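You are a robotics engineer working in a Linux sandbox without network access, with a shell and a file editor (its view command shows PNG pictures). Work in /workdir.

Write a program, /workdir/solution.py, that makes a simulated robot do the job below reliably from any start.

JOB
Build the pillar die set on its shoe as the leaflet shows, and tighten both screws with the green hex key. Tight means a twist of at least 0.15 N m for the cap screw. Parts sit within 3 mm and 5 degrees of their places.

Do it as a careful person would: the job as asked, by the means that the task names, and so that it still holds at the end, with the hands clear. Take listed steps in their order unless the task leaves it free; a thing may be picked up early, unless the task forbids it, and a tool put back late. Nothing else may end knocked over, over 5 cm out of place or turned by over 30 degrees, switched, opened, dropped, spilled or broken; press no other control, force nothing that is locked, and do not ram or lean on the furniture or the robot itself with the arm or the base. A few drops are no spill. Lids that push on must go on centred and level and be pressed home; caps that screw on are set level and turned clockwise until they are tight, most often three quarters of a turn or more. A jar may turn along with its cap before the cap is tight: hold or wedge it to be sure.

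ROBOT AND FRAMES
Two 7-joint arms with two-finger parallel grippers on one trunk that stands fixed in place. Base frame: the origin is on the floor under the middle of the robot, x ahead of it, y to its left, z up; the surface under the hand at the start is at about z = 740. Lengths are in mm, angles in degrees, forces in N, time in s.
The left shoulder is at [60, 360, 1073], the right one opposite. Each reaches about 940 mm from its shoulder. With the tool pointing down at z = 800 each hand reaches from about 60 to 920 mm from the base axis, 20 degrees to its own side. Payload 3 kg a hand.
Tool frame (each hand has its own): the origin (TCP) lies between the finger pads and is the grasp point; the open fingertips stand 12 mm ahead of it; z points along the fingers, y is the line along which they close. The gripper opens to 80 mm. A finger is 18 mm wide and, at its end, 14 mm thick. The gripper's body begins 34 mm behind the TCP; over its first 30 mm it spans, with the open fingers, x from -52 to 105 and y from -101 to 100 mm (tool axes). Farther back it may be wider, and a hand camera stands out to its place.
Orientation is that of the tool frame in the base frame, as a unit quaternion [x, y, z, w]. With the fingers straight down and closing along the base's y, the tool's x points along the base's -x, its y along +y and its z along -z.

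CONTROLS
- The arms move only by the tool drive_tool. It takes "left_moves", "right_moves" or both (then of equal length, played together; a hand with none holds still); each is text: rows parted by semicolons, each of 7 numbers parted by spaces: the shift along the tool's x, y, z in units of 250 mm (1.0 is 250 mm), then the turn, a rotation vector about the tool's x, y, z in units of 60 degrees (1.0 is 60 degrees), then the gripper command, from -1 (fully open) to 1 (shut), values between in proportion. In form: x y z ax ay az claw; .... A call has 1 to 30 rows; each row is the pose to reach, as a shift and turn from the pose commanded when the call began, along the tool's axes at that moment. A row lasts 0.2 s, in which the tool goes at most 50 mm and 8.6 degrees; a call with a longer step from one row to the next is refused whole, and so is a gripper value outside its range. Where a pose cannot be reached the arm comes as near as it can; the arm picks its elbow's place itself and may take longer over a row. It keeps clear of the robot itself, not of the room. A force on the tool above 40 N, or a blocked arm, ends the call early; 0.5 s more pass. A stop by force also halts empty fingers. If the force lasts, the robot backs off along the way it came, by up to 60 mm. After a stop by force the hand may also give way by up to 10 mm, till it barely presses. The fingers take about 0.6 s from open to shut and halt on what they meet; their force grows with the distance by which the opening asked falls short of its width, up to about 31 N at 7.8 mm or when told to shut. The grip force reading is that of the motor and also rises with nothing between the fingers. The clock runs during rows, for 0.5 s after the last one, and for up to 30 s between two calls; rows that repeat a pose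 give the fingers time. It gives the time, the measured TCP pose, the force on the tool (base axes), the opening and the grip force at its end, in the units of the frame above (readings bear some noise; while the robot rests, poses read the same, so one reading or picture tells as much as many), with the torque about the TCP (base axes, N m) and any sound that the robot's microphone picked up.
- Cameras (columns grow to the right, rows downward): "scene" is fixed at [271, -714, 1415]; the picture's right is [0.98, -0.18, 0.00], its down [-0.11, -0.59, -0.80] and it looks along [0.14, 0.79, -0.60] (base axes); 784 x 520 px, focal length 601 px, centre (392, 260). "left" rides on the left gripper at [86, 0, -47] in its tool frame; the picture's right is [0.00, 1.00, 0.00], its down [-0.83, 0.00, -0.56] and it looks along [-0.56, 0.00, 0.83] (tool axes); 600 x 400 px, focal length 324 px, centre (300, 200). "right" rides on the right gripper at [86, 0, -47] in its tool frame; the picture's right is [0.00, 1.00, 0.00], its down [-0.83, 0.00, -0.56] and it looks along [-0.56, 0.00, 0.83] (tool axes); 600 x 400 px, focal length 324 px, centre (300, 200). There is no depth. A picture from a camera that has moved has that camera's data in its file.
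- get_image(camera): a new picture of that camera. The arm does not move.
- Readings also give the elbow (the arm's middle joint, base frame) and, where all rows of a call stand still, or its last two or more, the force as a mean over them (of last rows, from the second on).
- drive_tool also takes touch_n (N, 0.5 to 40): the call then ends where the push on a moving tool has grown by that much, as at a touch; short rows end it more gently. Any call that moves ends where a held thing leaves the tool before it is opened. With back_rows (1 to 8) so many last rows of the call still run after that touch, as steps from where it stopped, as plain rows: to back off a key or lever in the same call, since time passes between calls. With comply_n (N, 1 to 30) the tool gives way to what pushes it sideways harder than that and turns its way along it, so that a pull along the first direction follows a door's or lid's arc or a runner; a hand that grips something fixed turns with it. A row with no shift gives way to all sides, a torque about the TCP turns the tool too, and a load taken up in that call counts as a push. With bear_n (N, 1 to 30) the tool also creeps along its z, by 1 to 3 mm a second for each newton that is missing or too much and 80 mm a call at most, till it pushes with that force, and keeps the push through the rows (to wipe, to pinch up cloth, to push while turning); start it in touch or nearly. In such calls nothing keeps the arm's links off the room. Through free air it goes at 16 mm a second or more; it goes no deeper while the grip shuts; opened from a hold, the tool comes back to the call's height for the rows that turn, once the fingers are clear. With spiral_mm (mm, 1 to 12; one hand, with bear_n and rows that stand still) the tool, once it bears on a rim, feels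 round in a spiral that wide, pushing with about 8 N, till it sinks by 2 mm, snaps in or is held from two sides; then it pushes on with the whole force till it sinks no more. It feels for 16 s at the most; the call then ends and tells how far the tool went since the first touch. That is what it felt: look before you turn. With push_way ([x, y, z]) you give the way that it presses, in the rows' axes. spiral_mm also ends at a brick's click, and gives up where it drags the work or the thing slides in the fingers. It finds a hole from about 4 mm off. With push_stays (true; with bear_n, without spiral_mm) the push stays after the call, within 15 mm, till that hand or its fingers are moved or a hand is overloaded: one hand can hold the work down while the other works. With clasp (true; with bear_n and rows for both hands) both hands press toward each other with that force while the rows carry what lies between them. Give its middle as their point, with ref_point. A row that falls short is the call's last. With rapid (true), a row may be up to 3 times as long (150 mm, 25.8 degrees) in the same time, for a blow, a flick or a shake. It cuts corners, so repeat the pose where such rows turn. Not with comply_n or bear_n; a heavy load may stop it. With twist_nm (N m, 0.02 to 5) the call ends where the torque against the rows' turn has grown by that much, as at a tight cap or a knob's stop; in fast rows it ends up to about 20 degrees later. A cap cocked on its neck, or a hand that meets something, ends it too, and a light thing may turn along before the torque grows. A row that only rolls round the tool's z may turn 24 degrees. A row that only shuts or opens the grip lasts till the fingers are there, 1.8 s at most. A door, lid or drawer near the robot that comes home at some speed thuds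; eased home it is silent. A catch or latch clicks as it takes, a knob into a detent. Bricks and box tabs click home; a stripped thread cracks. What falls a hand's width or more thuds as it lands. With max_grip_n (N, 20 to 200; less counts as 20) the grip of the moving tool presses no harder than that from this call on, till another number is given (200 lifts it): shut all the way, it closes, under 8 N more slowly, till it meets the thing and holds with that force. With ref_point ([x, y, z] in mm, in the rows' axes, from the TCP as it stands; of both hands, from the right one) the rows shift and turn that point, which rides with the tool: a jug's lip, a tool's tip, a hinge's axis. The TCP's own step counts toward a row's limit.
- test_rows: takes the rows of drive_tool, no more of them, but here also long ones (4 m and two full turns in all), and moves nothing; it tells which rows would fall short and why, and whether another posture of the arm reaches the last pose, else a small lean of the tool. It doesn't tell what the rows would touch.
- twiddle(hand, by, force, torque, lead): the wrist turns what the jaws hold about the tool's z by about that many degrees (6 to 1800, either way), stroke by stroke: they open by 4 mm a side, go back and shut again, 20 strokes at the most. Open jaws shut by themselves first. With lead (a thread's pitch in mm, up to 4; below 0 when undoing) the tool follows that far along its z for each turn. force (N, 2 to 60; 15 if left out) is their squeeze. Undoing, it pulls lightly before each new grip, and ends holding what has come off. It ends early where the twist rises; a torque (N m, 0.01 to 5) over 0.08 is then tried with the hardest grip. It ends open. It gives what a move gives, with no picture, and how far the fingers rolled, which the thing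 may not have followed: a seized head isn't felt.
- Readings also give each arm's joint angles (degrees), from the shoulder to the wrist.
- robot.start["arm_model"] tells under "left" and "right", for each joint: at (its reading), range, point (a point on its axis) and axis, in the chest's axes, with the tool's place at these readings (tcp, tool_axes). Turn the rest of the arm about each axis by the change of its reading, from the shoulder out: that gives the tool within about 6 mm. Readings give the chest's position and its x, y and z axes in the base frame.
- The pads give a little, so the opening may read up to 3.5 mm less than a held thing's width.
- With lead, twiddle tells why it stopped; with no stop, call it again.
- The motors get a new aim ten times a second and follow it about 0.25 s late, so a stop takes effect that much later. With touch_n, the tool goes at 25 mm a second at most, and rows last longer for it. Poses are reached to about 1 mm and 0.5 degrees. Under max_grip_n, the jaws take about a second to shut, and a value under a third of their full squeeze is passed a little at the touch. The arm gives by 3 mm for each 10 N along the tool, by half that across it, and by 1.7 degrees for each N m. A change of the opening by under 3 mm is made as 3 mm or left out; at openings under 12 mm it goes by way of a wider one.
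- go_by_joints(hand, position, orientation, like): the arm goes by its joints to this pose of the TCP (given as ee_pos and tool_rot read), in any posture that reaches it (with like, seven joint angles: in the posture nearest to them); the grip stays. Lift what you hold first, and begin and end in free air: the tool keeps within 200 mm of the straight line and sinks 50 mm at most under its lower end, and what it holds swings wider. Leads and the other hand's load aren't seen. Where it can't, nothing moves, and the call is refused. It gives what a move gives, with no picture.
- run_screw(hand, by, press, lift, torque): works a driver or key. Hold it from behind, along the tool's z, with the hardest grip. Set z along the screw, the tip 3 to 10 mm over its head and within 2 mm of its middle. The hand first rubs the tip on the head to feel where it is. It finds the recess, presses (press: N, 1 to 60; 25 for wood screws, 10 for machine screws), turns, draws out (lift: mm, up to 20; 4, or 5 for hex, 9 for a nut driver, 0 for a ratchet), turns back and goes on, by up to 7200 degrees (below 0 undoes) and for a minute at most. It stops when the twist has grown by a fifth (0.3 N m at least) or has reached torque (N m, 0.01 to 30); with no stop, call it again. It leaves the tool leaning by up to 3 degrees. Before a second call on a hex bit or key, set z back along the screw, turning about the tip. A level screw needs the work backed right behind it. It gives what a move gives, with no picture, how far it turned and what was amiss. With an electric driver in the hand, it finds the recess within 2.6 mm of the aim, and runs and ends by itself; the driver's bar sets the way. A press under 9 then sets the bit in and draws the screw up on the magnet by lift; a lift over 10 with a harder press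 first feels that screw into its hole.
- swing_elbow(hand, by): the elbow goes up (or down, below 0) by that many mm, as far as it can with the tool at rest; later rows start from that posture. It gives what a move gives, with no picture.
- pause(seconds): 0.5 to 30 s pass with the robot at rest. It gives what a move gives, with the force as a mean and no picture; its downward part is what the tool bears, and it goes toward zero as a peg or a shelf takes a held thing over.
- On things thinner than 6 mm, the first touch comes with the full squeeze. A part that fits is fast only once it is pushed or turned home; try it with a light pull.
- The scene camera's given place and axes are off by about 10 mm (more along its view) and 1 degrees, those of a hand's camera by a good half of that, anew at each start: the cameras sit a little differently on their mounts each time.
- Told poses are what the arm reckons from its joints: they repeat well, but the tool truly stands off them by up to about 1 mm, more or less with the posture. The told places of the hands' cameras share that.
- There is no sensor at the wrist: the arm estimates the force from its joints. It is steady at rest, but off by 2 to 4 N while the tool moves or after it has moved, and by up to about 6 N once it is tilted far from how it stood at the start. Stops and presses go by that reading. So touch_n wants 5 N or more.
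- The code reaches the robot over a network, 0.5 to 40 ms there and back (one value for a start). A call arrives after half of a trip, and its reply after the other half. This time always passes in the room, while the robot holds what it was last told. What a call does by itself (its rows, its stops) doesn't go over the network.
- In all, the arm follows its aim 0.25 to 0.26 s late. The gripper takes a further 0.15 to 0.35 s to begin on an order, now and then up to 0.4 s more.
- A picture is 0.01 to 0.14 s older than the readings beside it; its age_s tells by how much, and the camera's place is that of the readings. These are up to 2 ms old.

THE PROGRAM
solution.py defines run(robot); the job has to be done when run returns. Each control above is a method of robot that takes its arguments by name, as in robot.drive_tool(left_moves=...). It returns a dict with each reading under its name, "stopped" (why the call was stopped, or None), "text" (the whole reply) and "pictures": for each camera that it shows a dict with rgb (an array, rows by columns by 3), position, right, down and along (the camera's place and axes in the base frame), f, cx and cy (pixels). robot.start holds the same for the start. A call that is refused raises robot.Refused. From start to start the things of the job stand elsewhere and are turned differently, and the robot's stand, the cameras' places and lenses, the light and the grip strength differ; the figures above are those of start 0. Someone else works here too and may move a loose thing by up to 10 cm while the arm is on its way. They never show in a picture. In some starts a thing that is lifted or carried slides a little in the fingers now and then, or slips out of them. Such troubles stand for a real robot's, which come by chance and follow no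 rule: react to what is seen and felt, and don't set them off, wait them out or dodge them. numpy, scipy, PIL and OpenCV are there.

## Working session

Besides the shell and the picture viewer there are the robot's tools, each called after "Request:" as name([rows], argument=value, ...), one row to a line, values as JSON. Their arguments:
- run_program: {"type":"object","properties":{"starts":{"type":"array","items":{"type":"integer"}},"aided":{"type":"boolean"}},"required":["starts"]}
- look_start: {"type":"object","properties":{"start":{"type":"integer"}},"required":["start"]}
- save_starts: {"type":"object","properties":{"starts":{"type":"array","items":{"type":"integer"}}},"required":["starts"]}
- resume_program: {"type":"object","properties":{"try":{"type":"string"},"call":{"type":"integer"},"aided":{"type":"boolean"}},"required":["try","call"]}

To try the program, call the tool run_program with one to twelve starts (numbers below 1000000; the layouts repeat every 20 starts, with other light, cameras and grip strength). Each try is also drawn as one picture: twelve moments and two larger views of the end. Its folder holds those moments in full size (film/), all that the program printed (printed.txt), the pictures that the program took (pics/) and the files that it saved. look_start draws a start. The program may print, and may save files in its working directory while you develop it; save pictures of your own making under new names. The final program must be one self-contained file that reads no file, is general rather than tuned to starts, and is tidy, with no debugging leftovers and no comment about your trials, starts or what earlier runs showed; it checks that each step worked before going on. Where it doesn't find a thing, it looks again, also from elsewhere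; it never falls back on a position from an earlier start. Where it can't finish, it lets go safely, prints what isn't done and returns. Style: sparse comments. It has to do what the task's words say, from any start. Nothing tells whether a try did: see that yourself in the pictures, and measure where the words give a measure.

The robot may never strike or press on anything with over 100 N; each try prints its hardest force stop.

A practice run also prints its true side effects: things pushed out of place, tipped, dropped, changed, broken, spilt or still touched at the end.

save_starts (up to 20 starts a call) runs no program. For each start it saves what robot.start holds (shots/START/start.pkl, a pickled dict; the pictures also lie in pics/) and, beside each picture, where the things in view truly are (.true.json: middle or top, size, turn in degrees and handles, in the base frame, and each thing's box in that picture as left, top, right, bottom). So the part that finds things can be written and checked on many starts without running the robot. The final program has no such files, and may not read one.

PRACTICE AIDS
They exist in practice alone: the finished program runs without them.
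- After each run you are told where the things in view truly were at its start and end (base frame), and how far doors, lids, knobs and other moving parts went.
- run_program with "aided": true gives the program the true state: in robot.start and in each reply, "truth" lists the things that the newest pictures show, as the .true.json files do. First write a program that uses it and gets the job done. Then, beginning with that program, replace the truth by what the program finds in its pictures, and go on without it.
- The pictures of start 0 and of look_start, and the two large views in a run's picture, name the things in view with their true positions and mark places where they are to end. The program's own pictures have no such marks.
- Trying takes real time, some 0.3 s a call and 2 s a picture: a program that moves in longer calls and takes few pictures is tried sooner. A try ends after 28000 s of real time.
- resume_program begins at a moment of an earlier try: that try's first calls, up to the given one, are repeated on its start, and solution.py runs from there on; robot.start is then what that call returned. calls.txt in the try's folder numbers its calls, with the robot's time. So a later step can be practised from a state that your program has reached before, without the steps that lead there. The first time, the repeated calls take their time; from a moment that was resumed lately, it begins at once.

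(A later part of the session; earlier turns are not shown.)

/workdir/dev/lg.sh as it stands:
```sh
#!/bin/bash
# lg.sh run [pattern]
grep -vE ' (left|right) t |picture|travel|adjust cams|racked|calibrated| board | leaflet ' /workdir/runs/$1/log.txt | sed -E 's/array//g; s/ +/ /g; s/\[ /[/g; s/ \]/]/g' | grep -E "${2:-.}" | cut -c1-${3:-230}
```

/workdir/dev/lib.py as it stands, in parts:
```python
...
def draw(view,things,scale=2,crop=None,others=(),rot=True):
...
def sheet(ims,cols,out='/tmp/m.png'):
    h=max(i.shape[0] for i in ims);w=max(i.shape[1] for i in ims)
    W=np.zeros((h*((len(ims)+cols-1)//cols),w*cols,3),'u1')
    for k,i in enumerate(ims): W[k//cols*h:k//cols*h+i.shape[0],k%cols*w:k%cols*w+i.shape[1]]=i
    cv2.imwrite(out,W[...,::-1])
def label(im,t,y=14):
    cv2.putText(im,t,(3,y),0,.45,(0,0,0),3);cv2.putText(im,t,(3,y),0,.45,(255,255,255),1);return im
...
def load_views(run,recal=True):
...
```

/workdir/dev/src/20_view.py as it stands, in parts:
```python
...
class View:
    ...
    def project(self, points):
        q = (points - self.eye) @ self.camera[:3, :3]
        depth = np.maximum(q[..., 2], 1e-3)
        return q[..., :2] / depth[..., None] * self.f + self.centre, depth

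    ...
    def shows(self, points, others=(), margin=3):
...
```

Request:
run_program(starts=[140,141,143,145,146,147,148,154,157,158])

```text
start 140: the program ran to its end; ended at 1270 s after 886 calls; force stops 0; side effects: none; picture: runs/025_start140/film.png
truly, at the start (base frame, mm): guide pillar middle [607.0, 272.0, 809.0], turned -90.0 degrees; dowel middle [607.0, 187.0, 775.0], turned -90.0 degrees; urethane spring middle [551.0, 255.0, 777.0], turned -169.0 degrees; guide bush middle [407.0, 268.0, 767.0], turned -123.0 degrees; guide pillar middle [607.0, 227.0, 809.0], turned -90.0 degrees; dowel middle [607.0, 153.0, 775.0], turned -90.0 degrees; urethane spring middle [487.0, 209.0, 777.0], turned 63.0 degrees; guide bush middle [565.0, 139.0, 767.0], turned -100.0 degrees; die plate middle [372.0, -14.0, 757.0], turned -104.0 degrees; die button middle [387.0, 90.0, 762.0], turned 75.0 degrees; stripper bridge middle [518.0, -290.0, 757.0], turned 58.0 degrees; blue top plate middle [597.0, 10.0, 759.0], turned -90.0 degrees; headed punch middle [387.0, -133.0, 774.0], turned -57.0 degrees; shank plate middle [432.0, -221.0, 771.0], turned -1.0 degrees; cap screw middle [616.0, 121.0, 757.0], turned -75.0 degrees; cap screw middle [627.0, -105.0, 757.0], turned -142.0 degrees
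truly, at the end (base frame, mm): guide pillar middle [480.0, -54.0, 811.0], turned 134.0 degrees; urethane spring middle [480.0, -54.0, 799.0], turned 72.0 degrees; guide bush middle [480.0, 74.0, 839.0], turned -89.0 degrees; guide pillar middle [480.0, 74.0, 811.0], turned 146.0 degrees; urethane spring middle [481.0, 74.0, 799.0], turned 140.0 degrees; guide bush middle [479.0, -54.0, 839.0], turned -144.0 degrees; die plate middle [481.0, 10.0, 780.0], turned -91.0 degrees; stripper bridge middle [480.0, 10.0, 795.0], turned 90.0 degrees; blue top plate middle [480.0, 10.0, 837.0], turned -90.0 degrees; shank plate middle [480.0, 10.0, 863.0], turned 90.0 degrees; cap screw middle [480.0, -17.0, 852.0], turned -59.0 degrees; cap screw middle [480.0, 37.0, 852.0], turned 20.0 degrees; green hex key middle [608.0, -252.0, 818.0], turned 0.0 degrees; die shoe middle [480.0, 10.0, 763.0], turned -90.0 degrees; pillar set board middle [505.0, 10.0, 763.0], turned -90.0 degrees; pillar die set leaflet middle [801.0, 115.0, 873.0], turned -89.0 degrees
The die set is built and both screws are tight.

start 141: the program ran to its end; ended at 1432 s after 1012 calls; force stops 0; side effects: none; picture: runs/025_start141/film.png
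truly, at the start (base frame, mm): guide pillar middle [657.0, 322.0, 809.0], turned -90.0 degrees; dowel middle [657.0, 237.0, 775.0], turned -90.0 degrees; urethane spring middle [484.0, 219.0, 777.0], turned 143.0 degrees; guide bush middle [390.0, 165.0, 754.0], turned 79.0 degrees; guide pillar middle [657.0, 277.0, 809.0], turned -90.0 degrees; dowel middle [657.0, 203.0, 775.0], turned -90.0 degrees; urethane spring middle [538.0, 206.0, 777.0], turned -70.0 degrees; guide bush middle [383.0, 340.0, 754.0], turned -88.0 degrees; die plate middle [509.0, 356.0, 757.0], turned 34.0 degrees; die button middle [428.0, 16.0, 762.0], turned -90.0 degrees; stripper bridge middle [491.0, -198.0, 761.0], turned -96.0 degrees; blue top plate middle [632.0, 73.0, 759.0], turned 89.0 degrees; headed punch middle [600.0, -119.0, 774.0], turned -134.0 degrees; shank plate middle [491.0, -119.0, 771.0], turned 10.0 degrees; cap screw middle [694.0, -148.0, 751.0], turned -23.0 degrees; cap screw middle [535.0, -241.0, 745.0], turned -72.0 degrees
truly, at the end (base frame, mm): guide pillar middle [530.0, -4.0, 811.0], turned 121.0 degrees; urethane spring middle [529.0, -4.0, 799.0], turned 114.0 degrees; guide bush middle [530.0, 124.0, 839.0], turned 125.0 degrees; guide pillar middle [530.0, 124.0, 811.0], turned -169.0 degrees; urethane spring middle [531.0, 125.0, 799.0], turned -56.0 degrees; guide bush middle [529.0, -4.0, 839.0], turned -85.0 degrees; die plate middle [530.0, 60.0, 780.0], turned 89.0 degrees; stripper bridge middle [529.0, 60.0, 795.0], turned -91.0 degrees; blue top plate middle [530.0, 60.0, 837.0], turned 90.0 degrees; shank plate middle [530.0, 61.0, 863.0], turned 90.0 degrees; cap screw middle [530.0, 33.0, 852.0], turned -83.0 degrees; cap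 screw middle [530.0, 87.0, 852.0], turned -62.0 degrees; green hex key middle [658.0, -198.0, 818.0], turned 1.0 degrees; die shoe middle [530.0, 60.0, 763.0], turned -90.0 degrees; pillar set board middle [555.0, 60.0, 763.0], turned -90.0 degrees; pillar die set leaflet middle [837.0, 68.0, 873.0], turned -90.0 degrees
The die set is built and both screws are tight.

start 143: the program ran to its end; ended at 1395 s after 956 calls; force stops 0; side effects: none; picture: runs/025_start143/film.png
truly, at the start (base frame, mm): guide pillar middle [707.0, 272.0, 809.0], turned -90.0 degrees; dowel middle [707.0, 187.0, 775.0], turned -90.0 degrees; urethane spring middle [635.0, 268.0, 777.0], turned -90.0 degrees; guide bush middle [573.0, 268.0, 767.0], turned -90.0 degrees; guide pillar middle [707.0, 227.0, 809.0], turned -90.0 degrees; dowel middle [707.0, 153.0, 775.0], turned -90.0 degrees; urethane spring middle [649.0, 179.0, 777.0], turned -147.0 degrees; guide bush middle [489.0, 30.0, 767.0], turned 104.0 degrees; die plate middle [494.0, 251.0, 758.0], turned -31.0 degrees; die button middle [456.0, 138.0, 751.0], turned 92.0 degrees; stripper bridge middle [535.0, -261.0, 761.0], turned 66.0 degrees; blue top plate middle [697.0, 10.0, 759.0], turned -90.0 degrees; headed punch middle [672.0, -222.0, 774.0], turned 171.0 degrees; shank plate middle [615.0, -141.0, 771.0], turned 69.0 degrees; cap screw middle [745.0, 69.0, 751.0], turned 14.0 degrees; cap screw middle [678.0, -127.0, 758.0], turned -15.0 degrees
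truly, at the end (base frame, mm): guide pillar middle [581.0, -54.0, 811.0], turned 101.0 degrees; urethane spring middle [581.0, -54.0, 799.0], turned -35.0 degrees; guide bush middle [582.0, -54.0, 839.0], turned -98.0 degrees; guide pillar middle [581.0, 74.0, 811.0], turned 169.0 degrees; urethane spring middle [581.0, 74.0, 799.0], turned -160.0 degrees; guide bush middle [582.0, 74.0, 839.0], turned 100.0 degrees; die plate middle [580.0, 11.0, 780.0], turned -90.0 degrees; blue top plate middle [581.0, 10.0, 837.0], turned -90.0 degrees; shank plate middle [581.0, 10.0, 863.0], turned 90.0 degrees; cap screw middle [581.0, -17.0, 852.0], turned -49.0 degrees; cap screw middle [581.0, 37.0, 852.0], turned 3.0 degrees; green hex key middle [705.0, -252.0, 818.0], turned -2.0 degrees; die shoe middle [580.0, 10.0, 763.0], turned -90.0 degrees; pillar set board middle [605.0, 10.0, 763.0], turned -90.0 degrees; pillar die set leaflet middle [917.0, 2.0, 873.0], turned -77.0 degrees
The die set is built and both screws are tight.

start 145: the program ran to its end; ended at 1609 s after 1059 calls; force stops 0; side effects: none; picture: runs/025_start145/film.png
truly, at the start (base frame, mm): guide pillar middle [557.0, 172.0, 809.0], turned -90.0 degrees; dowel middle [557.0, 87.0, 775.0], turned -90.0 degrees; urethane spring middle [434.0, 86.0, 777.0], turned 75.0 degrees; guide bush middle [495.0, 182.0, 767.0], turned 105.0 degrees; guide pillar middle [557.0, 127.0, 809.0], turned -90.0 degrees; dowel middle [557.0, 53.0, 775.0], turned -90.0 degrees; urethane spring middle [507.0, 69.0, 777.0], turned 95.0 degrees; guide bush middle [326.0, 13.0, 767.0], turned -161.0 degrees; die plate middle [357.0, 115.0, 758.0], turned -90.0 degrees; die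 button middle [335.0, 224.0, 751.0], turned 2.0 degrees; stripper bridge middle [332.0, -310.0, 757.0], turned -148.0 degrees; blue top plate middle [547.0, -90.0, 759.0], turned -90.0 degrees; headed punch middle [450.0, -202.0, 774.0], turned 130.0 degrees; shank plate middle [482.0, -354.0, 771.0], turned 82.0 degrees; cap screw middle [383.0, -212.0, 757.0], turned 7.0 degrees; cap screw middle [507.0, -224.0, 757.0], turned 106.0 degrees
truly, at the end (base frame, mm): guide pillar middle [430.0, -154.0, 811.0], turned 120.0 degrees; urethane spring middle [429.0, -154.0, 799.0], turned 89.0 degrees; guide bush middle [430.0, -26.0, 839.0], turned 85.0 degrees; guide pillar middle [430.0, -26.0, 811.0], turned -150.0 degrees; urethane spring middle [431.0, -26.0, 799.0], turned 79.0 degrees; guide bush middle [429.0, -154.0, 839.0], turned -135.0 degrees; die plate middle [431.0, -89.0, 780.0], turned -90.0 degrees; stripper bridge middle [430.0, -90.0, 795.0], turned -90.0 degrees; blue top plate middle [430.0, -91.0, 837.0], turned -90.0 degrees; shank plate middle [430.0, -90.0, 863.0], turned 90.0 degrees; cap screw middle [429.0, -118.0, 852.0], turned -51.0 degrees; cap screw middle [430.0, -64.0, 852.0], turned 45.0 degrees; green hex key middle [557.0, -353.0, 818.0], turned -179.0 degrees; die shoe middle [430.0, -90.0, 763.0], turned -90.0 degrees; pillar set board middle [455.0, -90.0, 763.0], turned -90.0 degrees; pillar die set leaflet middle [731.0, 25.0, 873.0], turned -97.0 degrees
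The die set is built and both screws are tight.

start 146: the program ran to its end; ended at 1437 s after 978 calls; force stops 0; side effects: none; picture: runs/025_start146/film.png
truly, at the start (base frame, mm): guide pillar middle [557.0, 222.0, 809.0], turned -90.0 degrees; dowel middle [557.0, 137.0, 775.0], turned -90.0 degrees; urethane spring middle [504.0, 286.0, 755.0], turned 179.0 degrees; guide bush middle [423.0, 218.0, 767.0], turned -90.0 degrees; guide pillar middle [557.0, 177.0, 809.0], turned -90.0 degrees; dowel middle [557.0, 103.0, 775.0], turned -90.0 degrees; urethane spring middle [475.0, 171.0, 777.0], turned 86.0 degrees; guide bush middle [335.0, 94.0, 767.0], turned 154.0 degrees; die plate middle [322.0, 168.0, 758.0], turned 28.0 degrees; die button middle [485.0, 82.0, 762.0], turned 25.0 degrees; stripper bridge middle [384.0, -356.0, 752.0], turned -12.0 degrees; blue top plate middle [547.0, -40.0, 759.0], turned -90.0 degrees; headed punch middle [597.0, -256.0, 762.0], turned -70.0 degrees; shank plate middle [331.0, -41.0, 771.0], turned 79.0 degrees; cap screw middle [440.0, -200.0, 757.0], turned -149.0 degrees; cap screw middle [592.0, -213.0, 751.0], turned 55.0 degrees
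truly, at the end (base frame, mm): guide pillar middle [430.0, -104.0, 811.0], turned -45.0 degrees; guide bush middle [430.0, -104.0, 839.0], turned 35.0 degrees; guide pillar middle [430.0, 24.0, 811.0], turned -167.0 degrees; urethane spring middle [430.0, 24.0, 799.0], turned 50.0 degrees; guide bush middle [430.0, 24.0, 839.0], turned -149.0 degrees; die plate middle [430.0, -40.0, 780.0], turned -90.0 degrees; blue top plate middle [430.0, -40.0, 837.0], turned -90.0 degrees; shank plate middle [430.0, -39.0, 863.0], turned -90.0 degrees; cap screw middle [430.0, -13.0, 852.0], turned 7.0 degrees; cap screw middle [430.0, -67.0, 852.0], turned -61.0 degrees; green hex key middle [558.0, -306.0, 818.0], turned 0.0 degrees; pillar die set leaflet middle [749.0, 38.0, 873.0], turned -93.0 degrees; pillar set board middle [455.0, -40.0, 763.0], turned -90.0 degrees; die shoe middle [430.0, -40.0, 763.0], turned -90.0 degrees
The die set is built and both screws are tight.

start 147: the program ran to its end; ended at 1358 s after 951 calls; force stops 0; side effects: none; picture: runs/025_start147/film.png
truly, at the start (base frame, mm): guide pillar middle [557.0, 322.0, 809.0], turned -90.0 degrees; dowel middle [557.0, 237.0, 775.0], turned -90.0 degrees; urethane spring middle [332.0, 55.0, 777.0], turned -92.0 degrees; guide bush middle [423.0, 318.0, 767.0], turned -90.0 degrees; guide pillar middle [557.0, 277.0, 809.0], turned -90.0 degrees; dowel middle [557.0, 203.0, 775.0], turned -90.0 degrees; urethane spring middle [350.0, 228.0, 777.0], turned 37.0 degrees; guide bush middle [435.0, 181.0, 767.0], turned 6.0 degrees; die plate middle [327.0, 358.0, 756.0], turned 66.0 degrees; die button middle [331.0, 171.0, 762.0], turned 166.0 degrees; stripper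 bridge middle [327.0, -74.0, 761.0], turned -87.0 degrees; blue top plate middle [547.0, 60.0, 759.0], turned -90.0 degrees; headed punch middle [596.0, -127.0, 762.0], turned -147.0 degrees; shank plate middle [460.0, -83.0, 771.0], turned -115.0 degrees; cap screw middle [394.0, -245.0, 745.0], turned 25.0 degrees; cap screw middle [421.0, -191.0, 757.0], turned -176.0 degrees
truly, at the end (base frame, mm): guide pillar middle [430.0, -4.0, 811.0], turned -78.0 degrees; urethane spring middle [430.0, -4.0, 799.0], turned -125.0 degrees; guide bush middle [430.0, 124.0, 839.0], turned -40.0 degrees; guide pillar middle [430.0, 124.0, 811.0], turned -168.0 degrees; urethane spring middle [431.0, 124.0, 799.0], turned 130.0 degrees; guide bush middle [430.0, -4.0, 839.0], turned -7.0 degrees; die plate middle [430.0, 60.0, 780.0], turned -90.0 degrees; stripper bridge middle [429.0, 59.0, 795.0], turned -90.0 degrees; blue top plate middle [430.0, 60.0, 837.0], turned -90.0 degrees; shank plate middle [430.0, 60.0, 863.0], turned -90.0 degrees; cap screw middle [430.0, 33.0, 852.0], turned -48.0 degrees; cap screw middle [430.0, 87.0, 852.0], turned 6.0 degrees; green hex key middle [558.0, -205.0, 818.0], turned 0.0 degrees; die shoe middle [430.0, 60.0, 763.0], turned -90.0 degrees; pillar set board middle [455.0, 60.0, 763.0], turned -90.0 degrees; pillar die set leaflet middle [754.0, 148.0, 873.0], turned -78.0 degrees
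The die set is built and both screws are tight.

start 148: the program ran to its end; ended at 861 s after 516 calls; force stops 113, the hardest at 92 N; side effects: none; picture: runs/025_start148/film.png
truly, at the start (base frame, mm): guide pillar middle [557.0, 272.0, 809.0], turned -90.0 degrees; dowel middle [557.0, 187.0, 775.0], turned -90.0 degrees; urethane spring middle [485.0, 268.0, 777.0], turned -90.0 degrees; guide bush middle [338.0, 103.0, 767.0], turned 138.0 degrees; guide pillar middle [557.0, 227.0, 809.0], turned -90.0 degrees; dowel middle [557.0, 153.0, 775.0], turned -90.0 degrees; urethane spring middle [451.0, 222.0, 777.0], turned -13.0 degrees; guide bush middle [510.0, 151.0, 767.0], turned 77.0 degrees; die plate middle [329.0, 234.0, 758.0], turned -70.0 degrees; die button middle [358.0, 40.0, 762.0], turned -17.0 degrees; stripper bridge middle [314.0, -91.0, 757.0], turned 171.0 degrees; blue top plate middle [547.0, 10.0, 759.0], turned -90.0 degrees; headed punch middle [301.0, -253.0, 748.0], turned 82.0 degrees; shank plate middle [475.0, -254.0, 771.0], turned -87.0 degrees; cap screw middle [320.0, -224.0, 752.0], turned -145.0 degrees; cap screw middle [592.0, 100.0, 745.0], turned 41.0 degrees
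truly, at the end (base frame, mm): urethane spring middle [485.0, 268.0, 777.0], turned -90.0 degrees; guide bush middle [338.0, 103.0, 767.0], turned 138.0 degrees; urethane spring middle [451.0, 222.0, 777.0], turned -14.0 degrees; blue top plate middle [547.0, 10.0, 759.0], turned -90.0 degrees; cap screw middle [592.0, 100.0, 745.0], turned 41.0 degrees; green hex key middle [557.0, -252.0, 818.0], turned 0.0 degrees; pillar die set leaflet middle [758.0, 65.0, 873.0], turned -102.0 degrees; pillar set board middle [455.0, 10.0, 763.0], turned -90.0 degrees; die shoe middle [430.0, 10.0, 763.0], turned -90.0 degrees
Stopped: the spring on the left would not go in.
Not done: fitting the spring on the left, fitting the spring on the right, fitting the guide bush on the left, fitting the guide bush on the right, fitting the blue top plate, fitting the punch, fitting the shank plate, fitting the cap screw on the left, fitting the cap screw on the right, tightening the cap screw on the left, tightening the cap screw on the right.

start 154: the program ran to its end; ended at 1890 s after 1286 calls; force stops 0; side effects: none; picture: runs/025_start154/film.png
truly, at the start (base frame, mm): guide pillar middle [557.0, 322.0, 809.0], turned -90.0 degrees; dowel middle [557.0, 237.0, 775.0], turned -90.0 degrees; urethane spring middle [515.0, 262.0, 777.0], turned -95.0 degrees; guide bush middle [308.0, 382.0, 754.0], turned 21.0 degrees; guide pillar middle [557.0, 277.0, 809.0], turned -90.0 degrees; dowel middle [557.0, 203.0, 775.0], turned -90.0 degrees; urethane spring middle [453.0, 188.0, 777.0], turned 114.0 degrees; guide bush middle [472.0, 311.0, 767.0], turned -101.0 degrees; die plate middle [323.0, 267.0, 758.0], turned -56.0 degrees; die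 button middle [338.0, 143.0, 762.0], turned 50.0 degrees; stripper bridge middle [330.0, -21.0, 761.0], turned -108.0 degrees; blue top plate middle [547.0, 60.0, 759.0], turned -90.0 degrees; headed punch middle [499.0, 214.0, 774.0], turned -72.0 degrees; shank plate middle [493.0, -124.0, 771.0], turned 9.0 degrees; cap screw middle [352.0, -170.0, 757.0], turned 125.0 degrees; cap screw middle [493.0, -71.0, 757.0], turned 64.0 degrees
truly, at the end (base frame, mm): guide pillar middle [430.0, -3.0, 811.0], turned -59.0 degrees; urethane spring middle [430.0, -3.0, 799.0], turned -175.0 degrees; guide bush middle [429.0, -2.0, 839.0], turned 111.0 degrees; guide pillar middle [430.0, 125.0, 811.0], turned -12.0 degrees; urethane spring middle [430.0, 125.0, 799.0], turned 172.0 degrees; guide bush middle [430.0, 125.0, 839.0], turned 110.0 degrees; die plate middle [430.0, 60.0, 780.0], turned -90.0 degrees; stripper bridge middle [431.0, 61.0, 795.0], turned -90.0 degrees; blue top plate middle [429.0, 61.0, 837.0], turned -90.0 degrees; shank plate middle [430.0, 61.0, 863.0], turned 90.0 degrees; cap screw middle [429.0, 88.0, 852.0], turned 47.0 degrees; cap screw middle [429.0, 34.0, 852.0], turned -61.0 degrees; green hex key middle [558.0, -205.0, 818.0], turned 0.0 degrees; die shoe middle [430.0, 60.0, 763.0], turned -90.0 degrees; pillar set board middle [455.0, 60.0, 763.0], turned -90.0 degrees; pillar die set leaflet middle [761.0, -7.0, 873.0], turned -86.0 degrees
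The die set is built and both screws are tight.

start 157: the program ran to its end; ended at 1228 s after 846 calls; force stops 0; side effects: none; picture: runs/025_start157/film.png
truly, at the start (base frame, mm): guide pillar middle [557.0, 122.0, 809.0], turned -90.0 degrees; dowel middle [557.0, 37.0, 775.0], turned -90.0 degrees; urethane spring middle [399.0, 189.0, 755.0], turned 180.0 degrees; guide bush middle [428.0, 3.0, 767.0], turned -120.0 degrees; guide pillar middle [557.0, 77.0, 809.0], turned -90.0 degrees; dowel middle [557.0, 3.0, 775.0], turned -90.0 degrees; urethane spring middle [496.0, 141.0, 777.0], turned 146.0 degrees; guide bush middle [339.0, -168.0, 767.0], turned -65.0 degrees; die plate middle [329.0, 83.0, 758.0], turned 102.0 degrees; die button middle [349.0, -34.0, 762.0], turned 77.0 degrees; stripper bridge middle [332.0, -336.0, 757.0], turned -171.0 degrees; blue top plate middle [547.0, -140.0, 759.0], turned -90.0 degrees; headed punch middle [342.0, -251.0, 774.0], turned 21.0 degrees; shank plate middle [372.0, -412.0, 771.0], turned -132.0 degrees; cap screw middle [499.0, -322.0, 757.0], turned -150.0 degrees; cap screw middle [457.0, -411.0, 757.0], turned -69.0 degrees
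truly, at the end (base frame, mm): guide pillar middle [430.0, -204.0, 811.0], turned 167.0 degrees; urethane spring middle [430.0, -203.0, 799.0], turned 82.0 degrees; guide bush middle [429.0, -203.0, 839.0], turned -125.0 degrees; guide pillar middle [430.0, -76.0, 811.0], turned -169.0 degrees; urethane spring middle [431.0, -75.0, 799.0], turned 130.0 degrees; guide bush middle [431.0, -75.0, 839.0], turned 160.0 degrees; die plate middle [431.0, -139.0, 780.0], turned 89.0 degrees; stripper bridge middle [430.0, -140.0, 795.0], turned -91.0 degrees; blue top plate middle [430.0, -140.0, 837.0], turned -90.0 degrees; shank plate middle [430.0, -139.0, 863.0], turned -90.0 degrees; cap screw middle [430.0, -167.0, 852.0], turned -98.0 degrees; cap screw middle [430.0, -113.0, 852.0], turned 14.0 degrees; green hex key middle [558.0, -401.0, 818.0], turned 0.0 degrees; pillar die set leaflet middle [735.0, -110.0, 873.0], turned -99.0 degrees; die shoe middle [430.0, -140.0, 763.0], turned -90.0 degrees; pillar set board middle [455.0, -140.0, 763.0], turned -90.0 degrees
The die set is built and both screws are tight.

start 158: the program ran to its end; ended at 1189 s after 819 calls; force stops 0; side effects: none; picture: runs/025_start158/film.png
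truly, at the start (base frame, mm): guide pillar middle [557.0, 222.0, 809.0], turned -90.0 degrees; dowel middle [557.0, 137.0, 775.0], turned -90.0 degrees; urethane spring middle [500.0, 104.0, 777.0], turned 72.0 degrees; guide bush middle [468.0, 245.0, 767.0], turned 115.0 degrees; guide pillar middle [557.0, 177.0, 809.0], turned -90.0 degrees; dowel middle [557.0, 103.0, 775.0], turned -90.0 degrees; urethane spring middle [435.0, 117.0, 777.0], turned -46.0 degrees; guide bush middle [367.0, 86.0, 767.0], turned 24.0 degrees; die plate middle [357.0, 212.0, 758.0], turned -76.0 degrees; die button middle [345.0, 38.0, 762.0], turned 111.0 degrees; stripper bridge middle [451.0, -339.0, 757.0], turned 61.0 degrees; blue top plate middle [547.0, -40.0, 759.0], turned -90.0 degrees; headed punch middle [507.0, -337.0, 762.0], turned 58.0 degrees; shank plate middle [364.0, -328.0, 771.0], turned 71.0 degrees; cap screw middle [413.0, -214.0, 757.0], turned 115.0 degrees; cap screw middle [344.0, -87.0, 757.0], turned 55.0 degrees
truly, at the end (base frame, mm): guide pillar middle [430.0, -104.0, 811.0], turned -122.0 degrees; urethane spring middle [430.0, -104.0, 799.0], turned 9.0 degrees; guide bush middle [431.0, -104.0, 839.0], turned -22.0 degrees; guide pillar middle [430.0, 24.0, 811.0], turned 124.0 degrees; urethane spring middle [431.0, 24.0, 799.0], turned -11.0 degrees; guide bush middle [430.0, 24.0, 839.0], turned -116.0 degrees; die plate middle [430.0, -40.0, 780.0], turned -90.0 degrees; stripper bridge middle [430.0, -40.0, 795.0], turned 90.0 degrees; blue top plate middle [430.0, -40.0, 837.0], turned -90.0 degrees; shank plate middle [430.0, -40.0, 863.0], turned 90.0 degrees; cap screw middle [431.0, -67.0, 852.0], turned -49.0 degrees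; cap screw middle [430.0, -13.0, 852.0], turned 59.0 degrees; green hex key middle [559.0, -305.0, 818.0], turned 0.0 degrees; die shoe middle [430.0, -40.0, 763.0], turned -90.0 degrees; pillar set board middle [455.0, -40.0, 763.0], turned -90.0 degrees; pillar die set leaflet middle [718.0, 34.0, 873.0], turned -87.0 degrees
The die set is built and both screws are tight.
```

```bash
cd /workdir/runs && n=$(grep -n 'passed its limit' 025_start148/log.txt | head -1 | cut -d: -f1); sed -n "$((n-32)),$((n+40))p" 025_start148/log.txt | cut -c1-240
```

```text
 184.9 c86 travel right [  45.61 -364.68  211.21] level 211.0 211.0 spacing 522.0 [  6.  -9.  -6. 147.  -1.  42. -78.]
 186.7 c87 right t 142.3 at [  45.18 -364.42  211.17] F [-0.6 -0.5 -0.3] w 80.0 q [  6.  -9.  -6. 147.  -1.  42. -78.] 
 187.6 c88 right t 143.4 at [  45.48 -364.22  211.17] F [-0.4 -0.5 -0.3] w 80.0 q [  6.  -9.  -6. 146.  -1.  42. -78.] 
 188.8 c89 picture 27 right
 189.0 c89 travel right [-127.1  -280.53  227.09] level 211.0 227.0 spacing 492.0 [  7. -32.   9. 162.  10.  66.   9.]
 191.4 c90 right t 146.3 at [-126.82 -279.9   226.66] F [-0.2 -0.8  0.3] w 80.0 q [  6. -32.  10. 161.  10.  66.   9.] 
 192.2 c91 right t 147.3 at [-127.02 -280.    226.66] F [-0.2 -0.9  0.3] w 80.0 q [  6. -32.  10. 161.  10.  66.   8.] 
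 193.1 c92 picture 28 right
 195.9 c92 spot cap screw 0.3 (array([-226.77,  142.15,   -4.58]), 110.7) [19, 20, 21, 22, 23, 24, 25, 26, 27, 28]
 196.1 c92 travel left [-98.9  409.91 250.13] level 328.0 250.0 spacing 387.0 [ -2. -23.   3. 152. -19.  77. -31.]
 199.6 c93 left t 151.5 at [-98.89 408.98 249.41] F [-1.8 -0.8 -0.2] w 80.0 q [ -2. -23.   2. 152. -19.  77. -31.] 
 201.0 c94 left t 152.6 at [-98.99 409.08 250.21] F [-2.1 -1.1 -0.3] w 80.0 q [ -2. -23.   2. 152. -20.  77. -31.] 
 201.7 c95 picture 29 left
 201.9 c95 travel left [-20.44 468.18 227.9 ] level 250.0 228.0 spacing 386.0 [ -14.  -19.   -4.  154.   -2.   45. -176.]
 206.0 c96 left t 156.9 at [-20.35 467.58 227.71] F [-1.5 -0.3 -0.9] w 80.0 q [ -11.  -20.   -7.  154.   -4.   45. -175.] 
 206.9 c97 left t 157.9 at [-20.55 467.68 227.71] F [-1.5 -0.3 -1.1] w 80.0 q [ -11.  -20.   -7.  154.   -4.   45. -175.] 
 208.0 c98 picture 30 left
 210.2 c98 spot cap screw 0.32 (array([-218.9 ,  232.9 ,  -11.11]), 87.6) [29, 30]
 210.4 c98 travel left [151.72 523.25 227.9 ] level 228.0 228.0 spacing 480.0 [ -12.   10.   -6.  120.    1.   50. -138.]
 213.8 c99 left t 161.5 at [152.69 523.57 227.9 ] F [-1.3  1.6 -2.3] w 80.0 q [ -12.   10.   -6.  119.    1.   50. -138.] 
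 215.5 c100 left t 162.5 at [151.89 522.37 228.01] F [-1.5  0.1 -0.5] w 80.0 q [ -12.   10.   -6.  120.    1.   50. -138.] 
 216.7 c101 picture 31 left
 216.9 c101 travel left [ -0.81 464.74 227.9 ] level 228.0 228.0 spacing 480.0 [-16. -16.  -0. 151.  -0.  45. -36.]
 220.2 c102 left t 165.9 at [ -0.65 464.07 227.81] F [ 2.2 -0.   0.1] w 80.0 q [-18. -16.   2. 151.   1.  45. -37.] 
 221.0 c103 left t 166.9 at [ -0.55 464.07 227.71] F [ 2.1 -0.2  0. ] w 80.0 q [-18. -16.   2. 151.   1.  45. -37.] 
 222.0 c104 picture 32 left
 223.1 c104 spot cap screw 0.51 (array([307.69, 620.62,  -5.32]), 90.5) [31, 32]
 223.3 c104 travel left [272.17 607.08 124.12] level 228.0 124.0 spacing 482.0 [-17.  42.  -5.  86.   4.  52.  -4.]
 227.0 c105 left t 170.8 at [272.05 606.9  123.36] F [-2.6  0.4  1.2] w 80.0 q [-16.  42.  -6.  86.   4.  53.  -4.] 
 231.2 c106 left t 171.8 at [271.85 606.7  123.46] F [-2.1  0.9  0.8] w 80.0 q [-16.  42.  -6.  86.   4.  52.  -4.] 
 232.5 c107 picture 33 left
 232.7 c107 travel left [300.52 657.96 124.12] level 123.0 124.0 spacing 483.0 [ -24.   52.    1.   69.   -1.   60. -104.]
 235.0 c108 left t 173.7 at [275.56 621.69 120.83] F [-2.1 -1.8 -0.5] w 80.0 q [-19.  41.  -4.  89.   4.  45. -30.] stopped (left hand): the force on the tool passed its limit at 44 N (the readings are from after the stop); the commanded po
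 236.0 c109 left t 174.7 at [273.76 622.12 136.33] F [-1.2  0.1 -0.7] w 80.0 q [-19.  40.  -4.  88.   4.  48. -30.] stopped in row 2 (left hand): the force on the tool passed its limit at 40 N (the readings are from after the stop); the com
 236.0 c109 travel left [313.73 658.16 124.12] level 136.0 124.0 spacing 486.0 [ -24.   55.   -0.   63.   -0.   62. -124.]
 237.4 c110 left t 176.0 at [273.36 629.42 133.42] F [-4.   0.3 -0.3] w 80.0 q [-20.  39.  -3.  91.   4.  42. -38.] stopped (left hand): the force on the tool passed its limit at 40 N (the readings are from after the stop); the commanded po
 238.3 c111 left t 176.9 at [273.57 630.69 173.91] F [-7.3 -1.3 -0.9] w 80.0 q [-20.  36.  -3.  90.   3.  47. -38.] 
 238.3 c111 travel left [307.39 622.22 129.68] level 174.0 130.0 spacing 482.0 [ -16.   45.   -4.   82.  -15.   46. -108.]
 239.9 c112 left t 178.3 at [271.98 648.28 167.68] F [-0.4 -0.  -2.4] w 80.0 q [-24.  35.  -1.  95.   5.  37. -60.] stopped (left hand): the force on the tool passed its limit at 58 N (the readings are from after the stop); the commanded po
 240.8 c113 left t 179.2 at [270.58 651.35 208.98] F [-1.9  0.8 -0.4] w 80.0 q [-23.  32.  -2.  93.   3.  42. -59.] 
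 240.8 c113 travel left [307.96 622.23 129.68] level 209.0 130.0 spacing 487.0 [ -19.   43.   -1.   86.  -16.   39. -128.]
 242.2 c114 left t 180.6 at [270.59 665.25 206.35] F [-2.2  0.4 -2.5] w 80.0 q [-27.  32.   1.  94.   3.  39. -72.] stopped (left hand): the force on the tool passed its limit at 41 N (the readings are from after the stop); the commanded po
 243.7 c115 left t 181.5 at [270.09 666.2  238.05] F [-0.3  0.5 -0.3] w 80.0 q [-27.  30.   1.  93.   2.  41. -72.] stopped in row 2 (left hand): the force on the tool passed its limit at 40 N (the readings are from after the stop); the com
 243.7 c115 travel left [327.2  587.99 124.12] level 238.0 124.0 spacing 461.0 [ -6.  53. -19.  68.  17.  61.  94.]
 246.2 c116 left t 183.8 at [289.98 646.94 210.28] F [-0.3 -1.  -0.5] w 80.0 q [-20.  35.  -5.  88.   6.  44. -27.] stopped (left hand): the force on the tool passed its limit at 40 N (the readings are from after the stop); the commanded po
 246.7 c117 left t 184.5 at [289.98 646.94 210.48] F [-2.5 -1.1 -1.2] w 80.0 q [-20.  35.  -5.  88.   6.  44. -27.] stopped in row 1 (left hand): the force on the tool passed its limit at 40 N (the readings are from after the stop); the com
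 246.7 c117 travel left [306.86 622.02 129.68] level 210.0 130.0 spacing 484.0 [-16.  48.  -3.  75. -17.  56. -88.]
 247.6 c118 left t 185.5 at [289.98 647.04 209.38] F [-0.5 -0.3  1.3] w 80.0 q [-20.  35.  -4.  89.   5.  44. -29.] stopped (left hand): the force on the tool passed its limit at 40 N (the readings are from after the stop); the commanded po
 248.6 c119 left t 186.4 at [290.08 647.21 249.28] F [-0.4 -0.4 -0.4] w 80.0 q [-20.  32.  -5.  87.   5.  48. -29.] 
 248.6 c119 travel left [308.95 619.59 129.68] level 249.0 130.0 spacing 486.0 [-21.  49.  -4.  74.  22.  58.  84.]
 250.0 c120 left t 187.8 at [294.07 639.89 242.  ] F [-2.  -1.9  0.1] w 80.0 q [-18.  33.  -6.  87.   6.  48. -19.] stopped (left hand): the force on the tool passed its limit at 40 N (the readings are from after the stop); the commanded po
 250.9 c121 left t 188.6 at [293.57 639.5  245.2 ] F [-0.9 -1.3 -1.3] w 80.0 q [-18.  33.  -6.  86.   7.  48. -19.] stopped in row 2 (left hand): the force on the tool passed its limit at 40 N (the readings are from after the stop); the com
 250.9 c121 travel left [308.49 622.04 129.68] level 245.0 130.0 spacing 484.0 [ -20.   42.   -0.   89.   -9.   34. -154.]
 252.2 c122 left t 189.8 at [293.87 639.5  242.4 ] F [-1.4  0.1 -0.1] w 80.0 q [-19.  33.  -5.  87.   6.  47. -23.] stopped (left hand): the force on the tool passed its limit at 40 N (the readings are from after the stop); the commanded po
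 253.3 c123 left t 190.9 at [293.37 639.67 281.4 ] F [-0.2  0.5 -1.1] w 80.0 q [-19.  30.  -5.  85.   5.  52. -23.] 
 253.3 c123 travel left [314.86 583.29 124.12] level 281.0 124.0 spacing 479.0 [-14.  49.  -7.  74.   6.  57.  79.]
 255.0 c124 left t 191.9 at [293.77 638.76 280.9 ] F [ 1.5  0.3 -0.4] w 80.0 q [-19.  31.  -6.  85.   6.  52. -22.] stopped (left hand): the force on the tool passed its limit at 40 N (the readings are from after the stop); the commanded po
 256.0 c125 left t 192.8 at [293.57 639.33 320.4 ] F [-0.3 -1.3  0.2] w 80.0 q [-19.  29.  -6.  81.   5.  57. -21.] 
 256.0 c125 travel left [326.2  653.83 124.12] level 320.0 124.0 spacing 484.0 [ -22.   58.   -2.   57.    2.   65. -144.]
 257.4 c126 left t 194.2 at [296.48 645.53 317.59] F [-2.7 -0.9 -0.3] w 80.0 q [-20.  28.  -4.  84.   5.  52. -31.] stopped (left hand): the force on the tool passed its limit at 40 N (the readings are from after the stop); the commanded po
 258.5 c127 left t 195.3 at [296.38 645.8  356.49] F [-3.5 -1.4 -2.3] w 80.0 q [-20.  27.  -4.  80.   5.  57. -30.] 
 258.7 c127 travel left [300.52 657.96 124.12] level 356.0 124.0 spacing 485.0 [ -24.   52.    1.   69.   -1.   60. -104.]
 260.4 c128 left t 196.6 at [295.48 649.29 351.98] F [1.1 0.3 0.3] w 80.0 q [-20.  26.  -5.  83.   3.  53. -32.] stopped (left hand): the force on the tool passed its limit at 44 N (the readings are from after the stop); the commanded pose 
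 261.7 c129 left t 197.5 at [293.18 652.16 391.37] F [-8.5 -2.5 -2.3] w 80.0 q [-20.  26.  -5.  78.   4.  59. -31.] 
 261.7 c129 travel left [313.73 658.16 124.12] level 391.0 124.0 spacing 485.0 [ -24.   55.   -0.   63.   -0.   62. -124.]
 263.1 c130 left t 198.7 at [292.78 655.05 385.47] F [-1.8 -0.1  0.7] w 80.0 q [-20.  24.  -5.  82.   2.  53. -32.] stopped (left hand): the force on the tool passed its limit at 53 N (the readings are from after the stop); the commanded po
 264.2 c131 left t 199.7 at [291.48 655.37 397.47] F [ 0.2  0.8 -1.4] w 80.0 q [-20.  24.  -5.  80.   2.  56. -33.] stopped in row 2 (left hand): the force on the tool passed its limit at 40 N (the readings are from after the stop); the com
 264.2 c131 travel left [307.39 622.22 129.68] level 397.0 130.0 spacing 482.0 [ -16.   45.   -4.   82.  -15.   46. -108.]
 265.6 c132 left t 200.8 at [289.09 659.16 390.66] F [-6.6 -2.3 -0.6] w 80.0 q [-20.  23.  -6.  83.  -0.  52. -35.] stopped (left hand): the force on the tool passed its limit at 41 N (the readings are from after the stop); the commanded po
 266.7 c133 left t 201.7 at [287.79 659.12 420.56] F [-11.21  -7.62 -14.79] w 79.7 q [-20.  24.  -5.  77.   0.  59. -36.] 
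 266.7 c133 travel left [307.96 622.23 129.68] level 421.0 130.0 spacing 484.0 [ -19.   43.   -1.   86.  -16.   39. -128.]
 269.0 c134 left t 202.9 at [283.99 662.11 418.26] F [-10.81  -7.99  -0.29] w 78.7 q [-20.  23.  -5.  79.  -2.  57. -40.] stopped (left hand): the force on the tool passed its limit at 47 N (the readings are from after the stop); the comman
 270.1 c135 left t 204.0 at [281.39 662.45 437.96] F [-1.9 -0.6  0.2] w 80.0 q [-20.  24.  -5.  73.  -1.  64. -40.] stopped in row 2 (left hand): the force on the tool passed its limit at 41 N (the readings are from after the stop); the com
```

View /workdir/runs/025_start148/film.png

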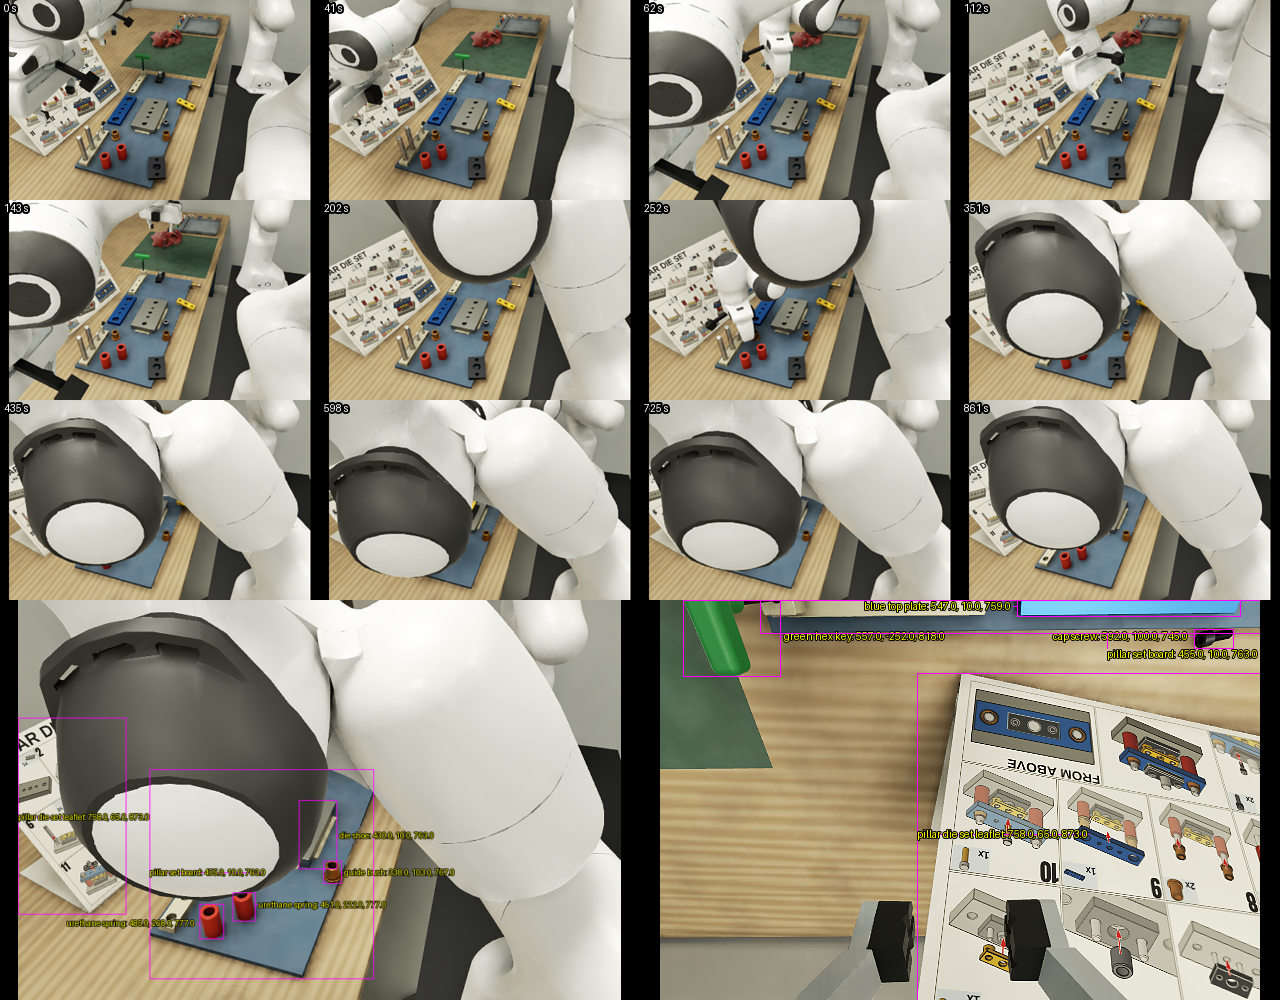

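```bash
cd /workdir/dev && ./lg.sh 025_start148 'spot|racked|leaflet|board|calibrated' 200 | head -40; cat sk.py | head -30; cat lib.py; ls ../runs/025_start148/pics | head -40; cat ../runs/025_start148/pics/000_scene.json
```

```text
 121.7 c60 spot blue top plate 0.89 (([92.12, -0.14, 6.91]), 0.1) [1, 2, 3, 4, 5, 6, 7, 8, 9, 10, 11, 12, 13, 14, 15, 16, 17, 18]
 122.1 c60 spot spring 0.9 (([-4.15, 212.46, 25.04]), 0.0) [1, 2, 3, 4, 5, 6, 7, 8, 9, 10, 11, 12, 13, 14, 15, 16, 17, 18]
 122.9 c60 spot spring 0.84 (([29.91, 258.27, 25.04]), 0.0) [1, 2, 3, 4, 5, 6, 7, 8, 9, 10, 11, 12, 13, 14, 15, 16, 17, 18]
 123.8 c60 spot stripper bridge 0.89 (([-141.32, -101.48, 4.83]), 12.7) [1, 2, 3, 4, 5, 6, 7, 8, 9, 10, 11, 12, 13, 14, 15, 16, 17, 18]
 124.5 c60 spot guide bush 0.82 (([55.25, 141.4 , 15.02]), 0.0) [1, 2, 3, 4, 5, 6, 7, 8, 9, 10, 11, 12, 13, 14, 15, 16, 17, 18]
 125.2 c60 spot guide bush 0.76 (([-117.34, 93.3 , 15.02]), 0.0) [1, 2, 3, 4, 5, 6, 7, 8, 9, 10, 11, 12, 13, 14, 15, 16, 17, 18]
 128.5 c60 spot shank plate 0.79 (([20.06, -264.12, 19.05]), 0.0) [1, 2, 3, 4, 5, 6, 7, 8, 9, 10, 11, 12, 13, 14, 15, 16, 17, 18]
 129.3 c60 spot die plate 0.8 (([-126.27, 224.3 , 6.01]), 0.0) [1, 2, 3, 4, 5, 6, 7, 8, 9, 10, 11, 12, 13, 14, 15, 16, 17, 18]
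 130.1 c60 spot punch 0.63 (([-153.93, -263.93, -4.43]), 85.3) [1, 2, 3, 4, 5, 6, 7, 8, 9, 10, 11, 12, 13, 14, 15, 16, 17, 18]
 130.9 c60 spot cap screw 0.8 (([137.62, 90.28, -6.52]), 82.2) [1, 2, 3, 4, 5, 6, 7, 8, 9, 10, 11, 12, 13, 14, 15, 16, 17, 18]
 132.9 c60 spot cap screw 0 None [1, 2, 3, 4, 5, 6, 7, 8, 9, 10, 11, 12, 13, 14, 15, 16, 17, 18]
 133.5 c60 spot die button 0.77 (([-97.21, 30.22, 9.99]), 0.0) [1, 2, 3, 4, 5, 6, 7, 8, 9, 10, 11, 12, 13, 14, 15, 16, 17, 18]
 167.7 c76 spot cap screw 0.32 (([-218.07, 151.02, -9.46]), 87.2) [19, 20, 21, 22, 23]
 195.9 c92 spot cap screw 0.3 (([-226.77, 142.15, -4.58]), 110.7) [19, 20, 21, 22, 23, 24, 25, 26, 27, 28]
 210.2 c98 spot cap screw 0.32 (([-218.9 , 232.9 , -11.11]), 87.6) [29, 30]
 223.1 c104 spot cap screw 0.51 (([307.69, 620.62, -5.32]), 90.5) [31, 32]
 285.6 c147 spot cap screw 0.43 (([312.43, 606.83, -5.57]), 92.0) [33]
 297.7 c153 spot cap screw 0.85 (([-135.06, -234.09, 0.61]), 44.2) [34, 35]
from lib import *
import lib
def sketches(run):
    out=[]
    with open(_d+'/../runs/'+run+'/sketch.pkl','rb') as f:
        while True:
            try: out.append(pickle.load(f))
            except EOFError: return out
from lib import _d,_shapes
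if __name__=='__main__':
    run=sys.argv[1];vs={v.index:v for v in load_views(run)};S=_shapes();ims=[];sk=sketches(run)
    R=float(os.environ.get('R',55));N=int(os.environ.get('N',300))
    for k in map(int,sys.argv[2:]):
        cams,bodies=sk[k];B=[(S[n],T) for n,T in bodies]
        for i,c in cams:
            v=vs[i];v.camera=c;uv,d=v.project(B[0][1][:3,3]);r=min(R*v.f/d,200);sc=N/2/r
            im=cv2.resize(v.rgb.astype('u1'),None,fx=sc,fy=sc,interpolation=cv2.INTER_CUBIC)
            for j,(sh,T) in enumerate(B if not os.environ.get('RAW') else []):
                P,u,n,l,kk=v.trace(sh,T,B[:j]+B[j+1:])
                for q in u: cv2.circle(im,tuple(np.round(((q+0.5)*sc-0.5)*16).astype(int)),8,(0,255,0) if j==0 else (255,0,255),-1,cv2.LINE_AA,4)
            im=cv2.copyMakeBorder(im,N//2,N//2,N//2,N//2,cv2.BORDER_CONSTANT);c=np.clip((uv*sc).astype(int),0,np.array(im.shape[1::-1])-N)
            ims.append(label(np.ascontiguousarray(im[c[1]:c[1]+N,c[0]:c[0]+N][::-1,::-1]),f'{k} v{i} {bodies[0][0]}'))
    sheet(ims,int(os.environ.get('C',4)));print(len(sk),'sketches')
import glob,os,pickle,json,sys,time
_d=os.path.dirname(os.path.abspath(__file__))
for _f in sorted(glob.glob(_d+'/src/*.py'))+[_d+'/hooks.py']: exec(compile(open(_f).read(),_f,'exec'))
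OFFLINE=True
def tool_of(r,h): return pose(r[h+'_ee_pos'],Rotation.from_quat(r[h+'_tool_rot']).as_matrix())
def draw(view,things,scale=2,crop=None,others=(),rot=True):
    im=cv2.resize(view.rgb.astype('u1'),None,fx=scale,fy=scale,interpolation=cv2.INTER_CUBIC)
    for sh,T in things:
        P,uv,n,l,k=view.trace(sh,T,others)
        for u,kk in zip(uv,k):
            cv2.circle(im,tuple(np.round(((u+0.5)*scale-0.5)*16).astype(int)),10,[(0,255,0),(255,0,255),(255,255,0)][kk],-1,cv2.LINE_AA,4)
    if crop is not None:
        c,r=crop;c=(np.array(c)*scale).astype(int);r=int(r*scale)
        im=cv2.copyMakeBorder(im,r,r,r,r,cv2.BORDER_CONSTANT);c=np.clip(c,0,np.array(im.shape[1::-1])-2*r)
        im=im[c[1]:c[1]+2*r,c[0]:c[0]+2*r]
    return np.ascontiguousarray(im[::-1,::-1]) if rot else im
def sheet(ims,cols,out='/tmp/m.png'):
    h=max(i.shape[0] for i in ims);w=max(i.shape[1] for i in ims)
    W=np.zeros((h*((len(ims)+cols-1)//cols),w*cols,3),'u1')
    for k,i in enumerate(ims): W[k//cols*h:k//cols*h+i.shape[0],k%cols*w:k%cols*w+i.shape[1]]=i
    cv2.imwrite(out,W[...,::-1])
def label(im,t,y=14):
    cv2.putText(im,t,(3,y),0,.45,(0,0,0),3);cv2.putText(im,t,(3,y),0,.45,(255,255,255),1);return im
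np.set_printoptions(precision=2,suppress=True,linewidth=200)
class FakeArm:
    pass
def load_views(run,recal=True):
    d=_d+'/../runs/'+run;out=[];cal=pickle.load(open(d+'/cal.pkl','rb')) if recal and os.path.exists(d+'/cal.pkl') else None
    arms={}
    with open(d+'/views.pkl','rb') as f:
        while True:
            try: r=pickle.load(f)
            except EOFError: break
            pic=dict(r['picture']);pic['rgb']=cv2.imdecode(pic['rgb'],1)
            lens,bench=cal[r['side']][:2] if cal else (r['lens'],r['bench'])
            tool=inv(bench)@r['told']
            scr=[(FINGER,tool@F) for F in finger_poses(r['width'])]
            ch=inv(bench)@r['bench']
            scr+=[(s,ch@T) for s,T in zip((HAND,FINGER,FINGER),(r['screens'][-3:] if len(r['screens'])>3 else []) if len(r['screens'])<7 else r['screens'][2:5])]
            v=View(pic,tool@lens,scr);a=arms.setdefault(r['side'],FakeArm());a.side=r['side'];a.lens=lens;a.bench=bench;a.gain=r['gain']
            v.arm=a;v.told=r['told'];v.index=r['index'];v.tool=tool;out.append(v)
    return out
def truth_of(layout):
    T={}
    for f in glob.glob(_d+f'/../shots/{layout%20}/pics/*.true.json'):
        for t in json.load(open(f))['things']: T[(t['name'],tuple(t['centre']))]=t
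    o=np.array(max((t for t in T.values() if t['name']=='guide pillar'),key=lambda t:t['centre'][1])['centre'])-[102,262,57]
    return [(t['name'],np.array(t['centre'])-o,t['tilt'],t['yaw']) for t in T.values()]
000_left.json
000_left.png
000_right.json
000_right.png
000_scene.json
000_scene.png
005_left.json
005_left.png
008_left.json
008_left.png
012_left.json
012_left.png
016_left.json
016_left.png
019_left.json
019_left.png
024_left.json
024_left.png
027_left.json
027_left.png
031_left.json
031_left.png
035_left.json
035_left.png
039_left.json
039_left.png
044_right.json
044_right.png
048_right.json
048_right.png
052_right.json
052_right.png
056_right.json
056_right.png
059_right.json
059_right.png
063_right.json
063_right.png
067_right.json
067_right.png
{"position": [157.3, 680.5, 1399.2], "right": [-0.9446, -0.3282, 0.0], "down": [-0.2019, 0.5811, -0.7884], "along": [0.2588, -0.7447, -0.6152], "f": 638.7, "cx": 392.0, "cy": 260.0, "age_s": 0.08}
```

```bash
cd /workdir/dev && export OMP_NUM_THREADS=1 && cat > t6.py <<'E'
from lib import *
vs={v.index:v for v in load_views('025_start148')}
ims=[label(np.ascontiguousarray(vs[i].rgb[::-1,::-1]),str(i)) for i in (31,32,33,34)]
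sheet(ims,2)
ims=[]
P=np.array([-135.06,-234.09,0.6])
for i in range(0,36):
    v=vs[i];uv,d=v.project(P)
    if (uv>0).all() and (uv<v.size).all():
        ims.append(label(draw(v,[],4,(uv,30)),'%d %d %s'%(i,d,v.shows(P[None])[0])))
sheet(ims,5,'/tmp/n.png')
E
python3 t6.py
```

```text
(no output)
```

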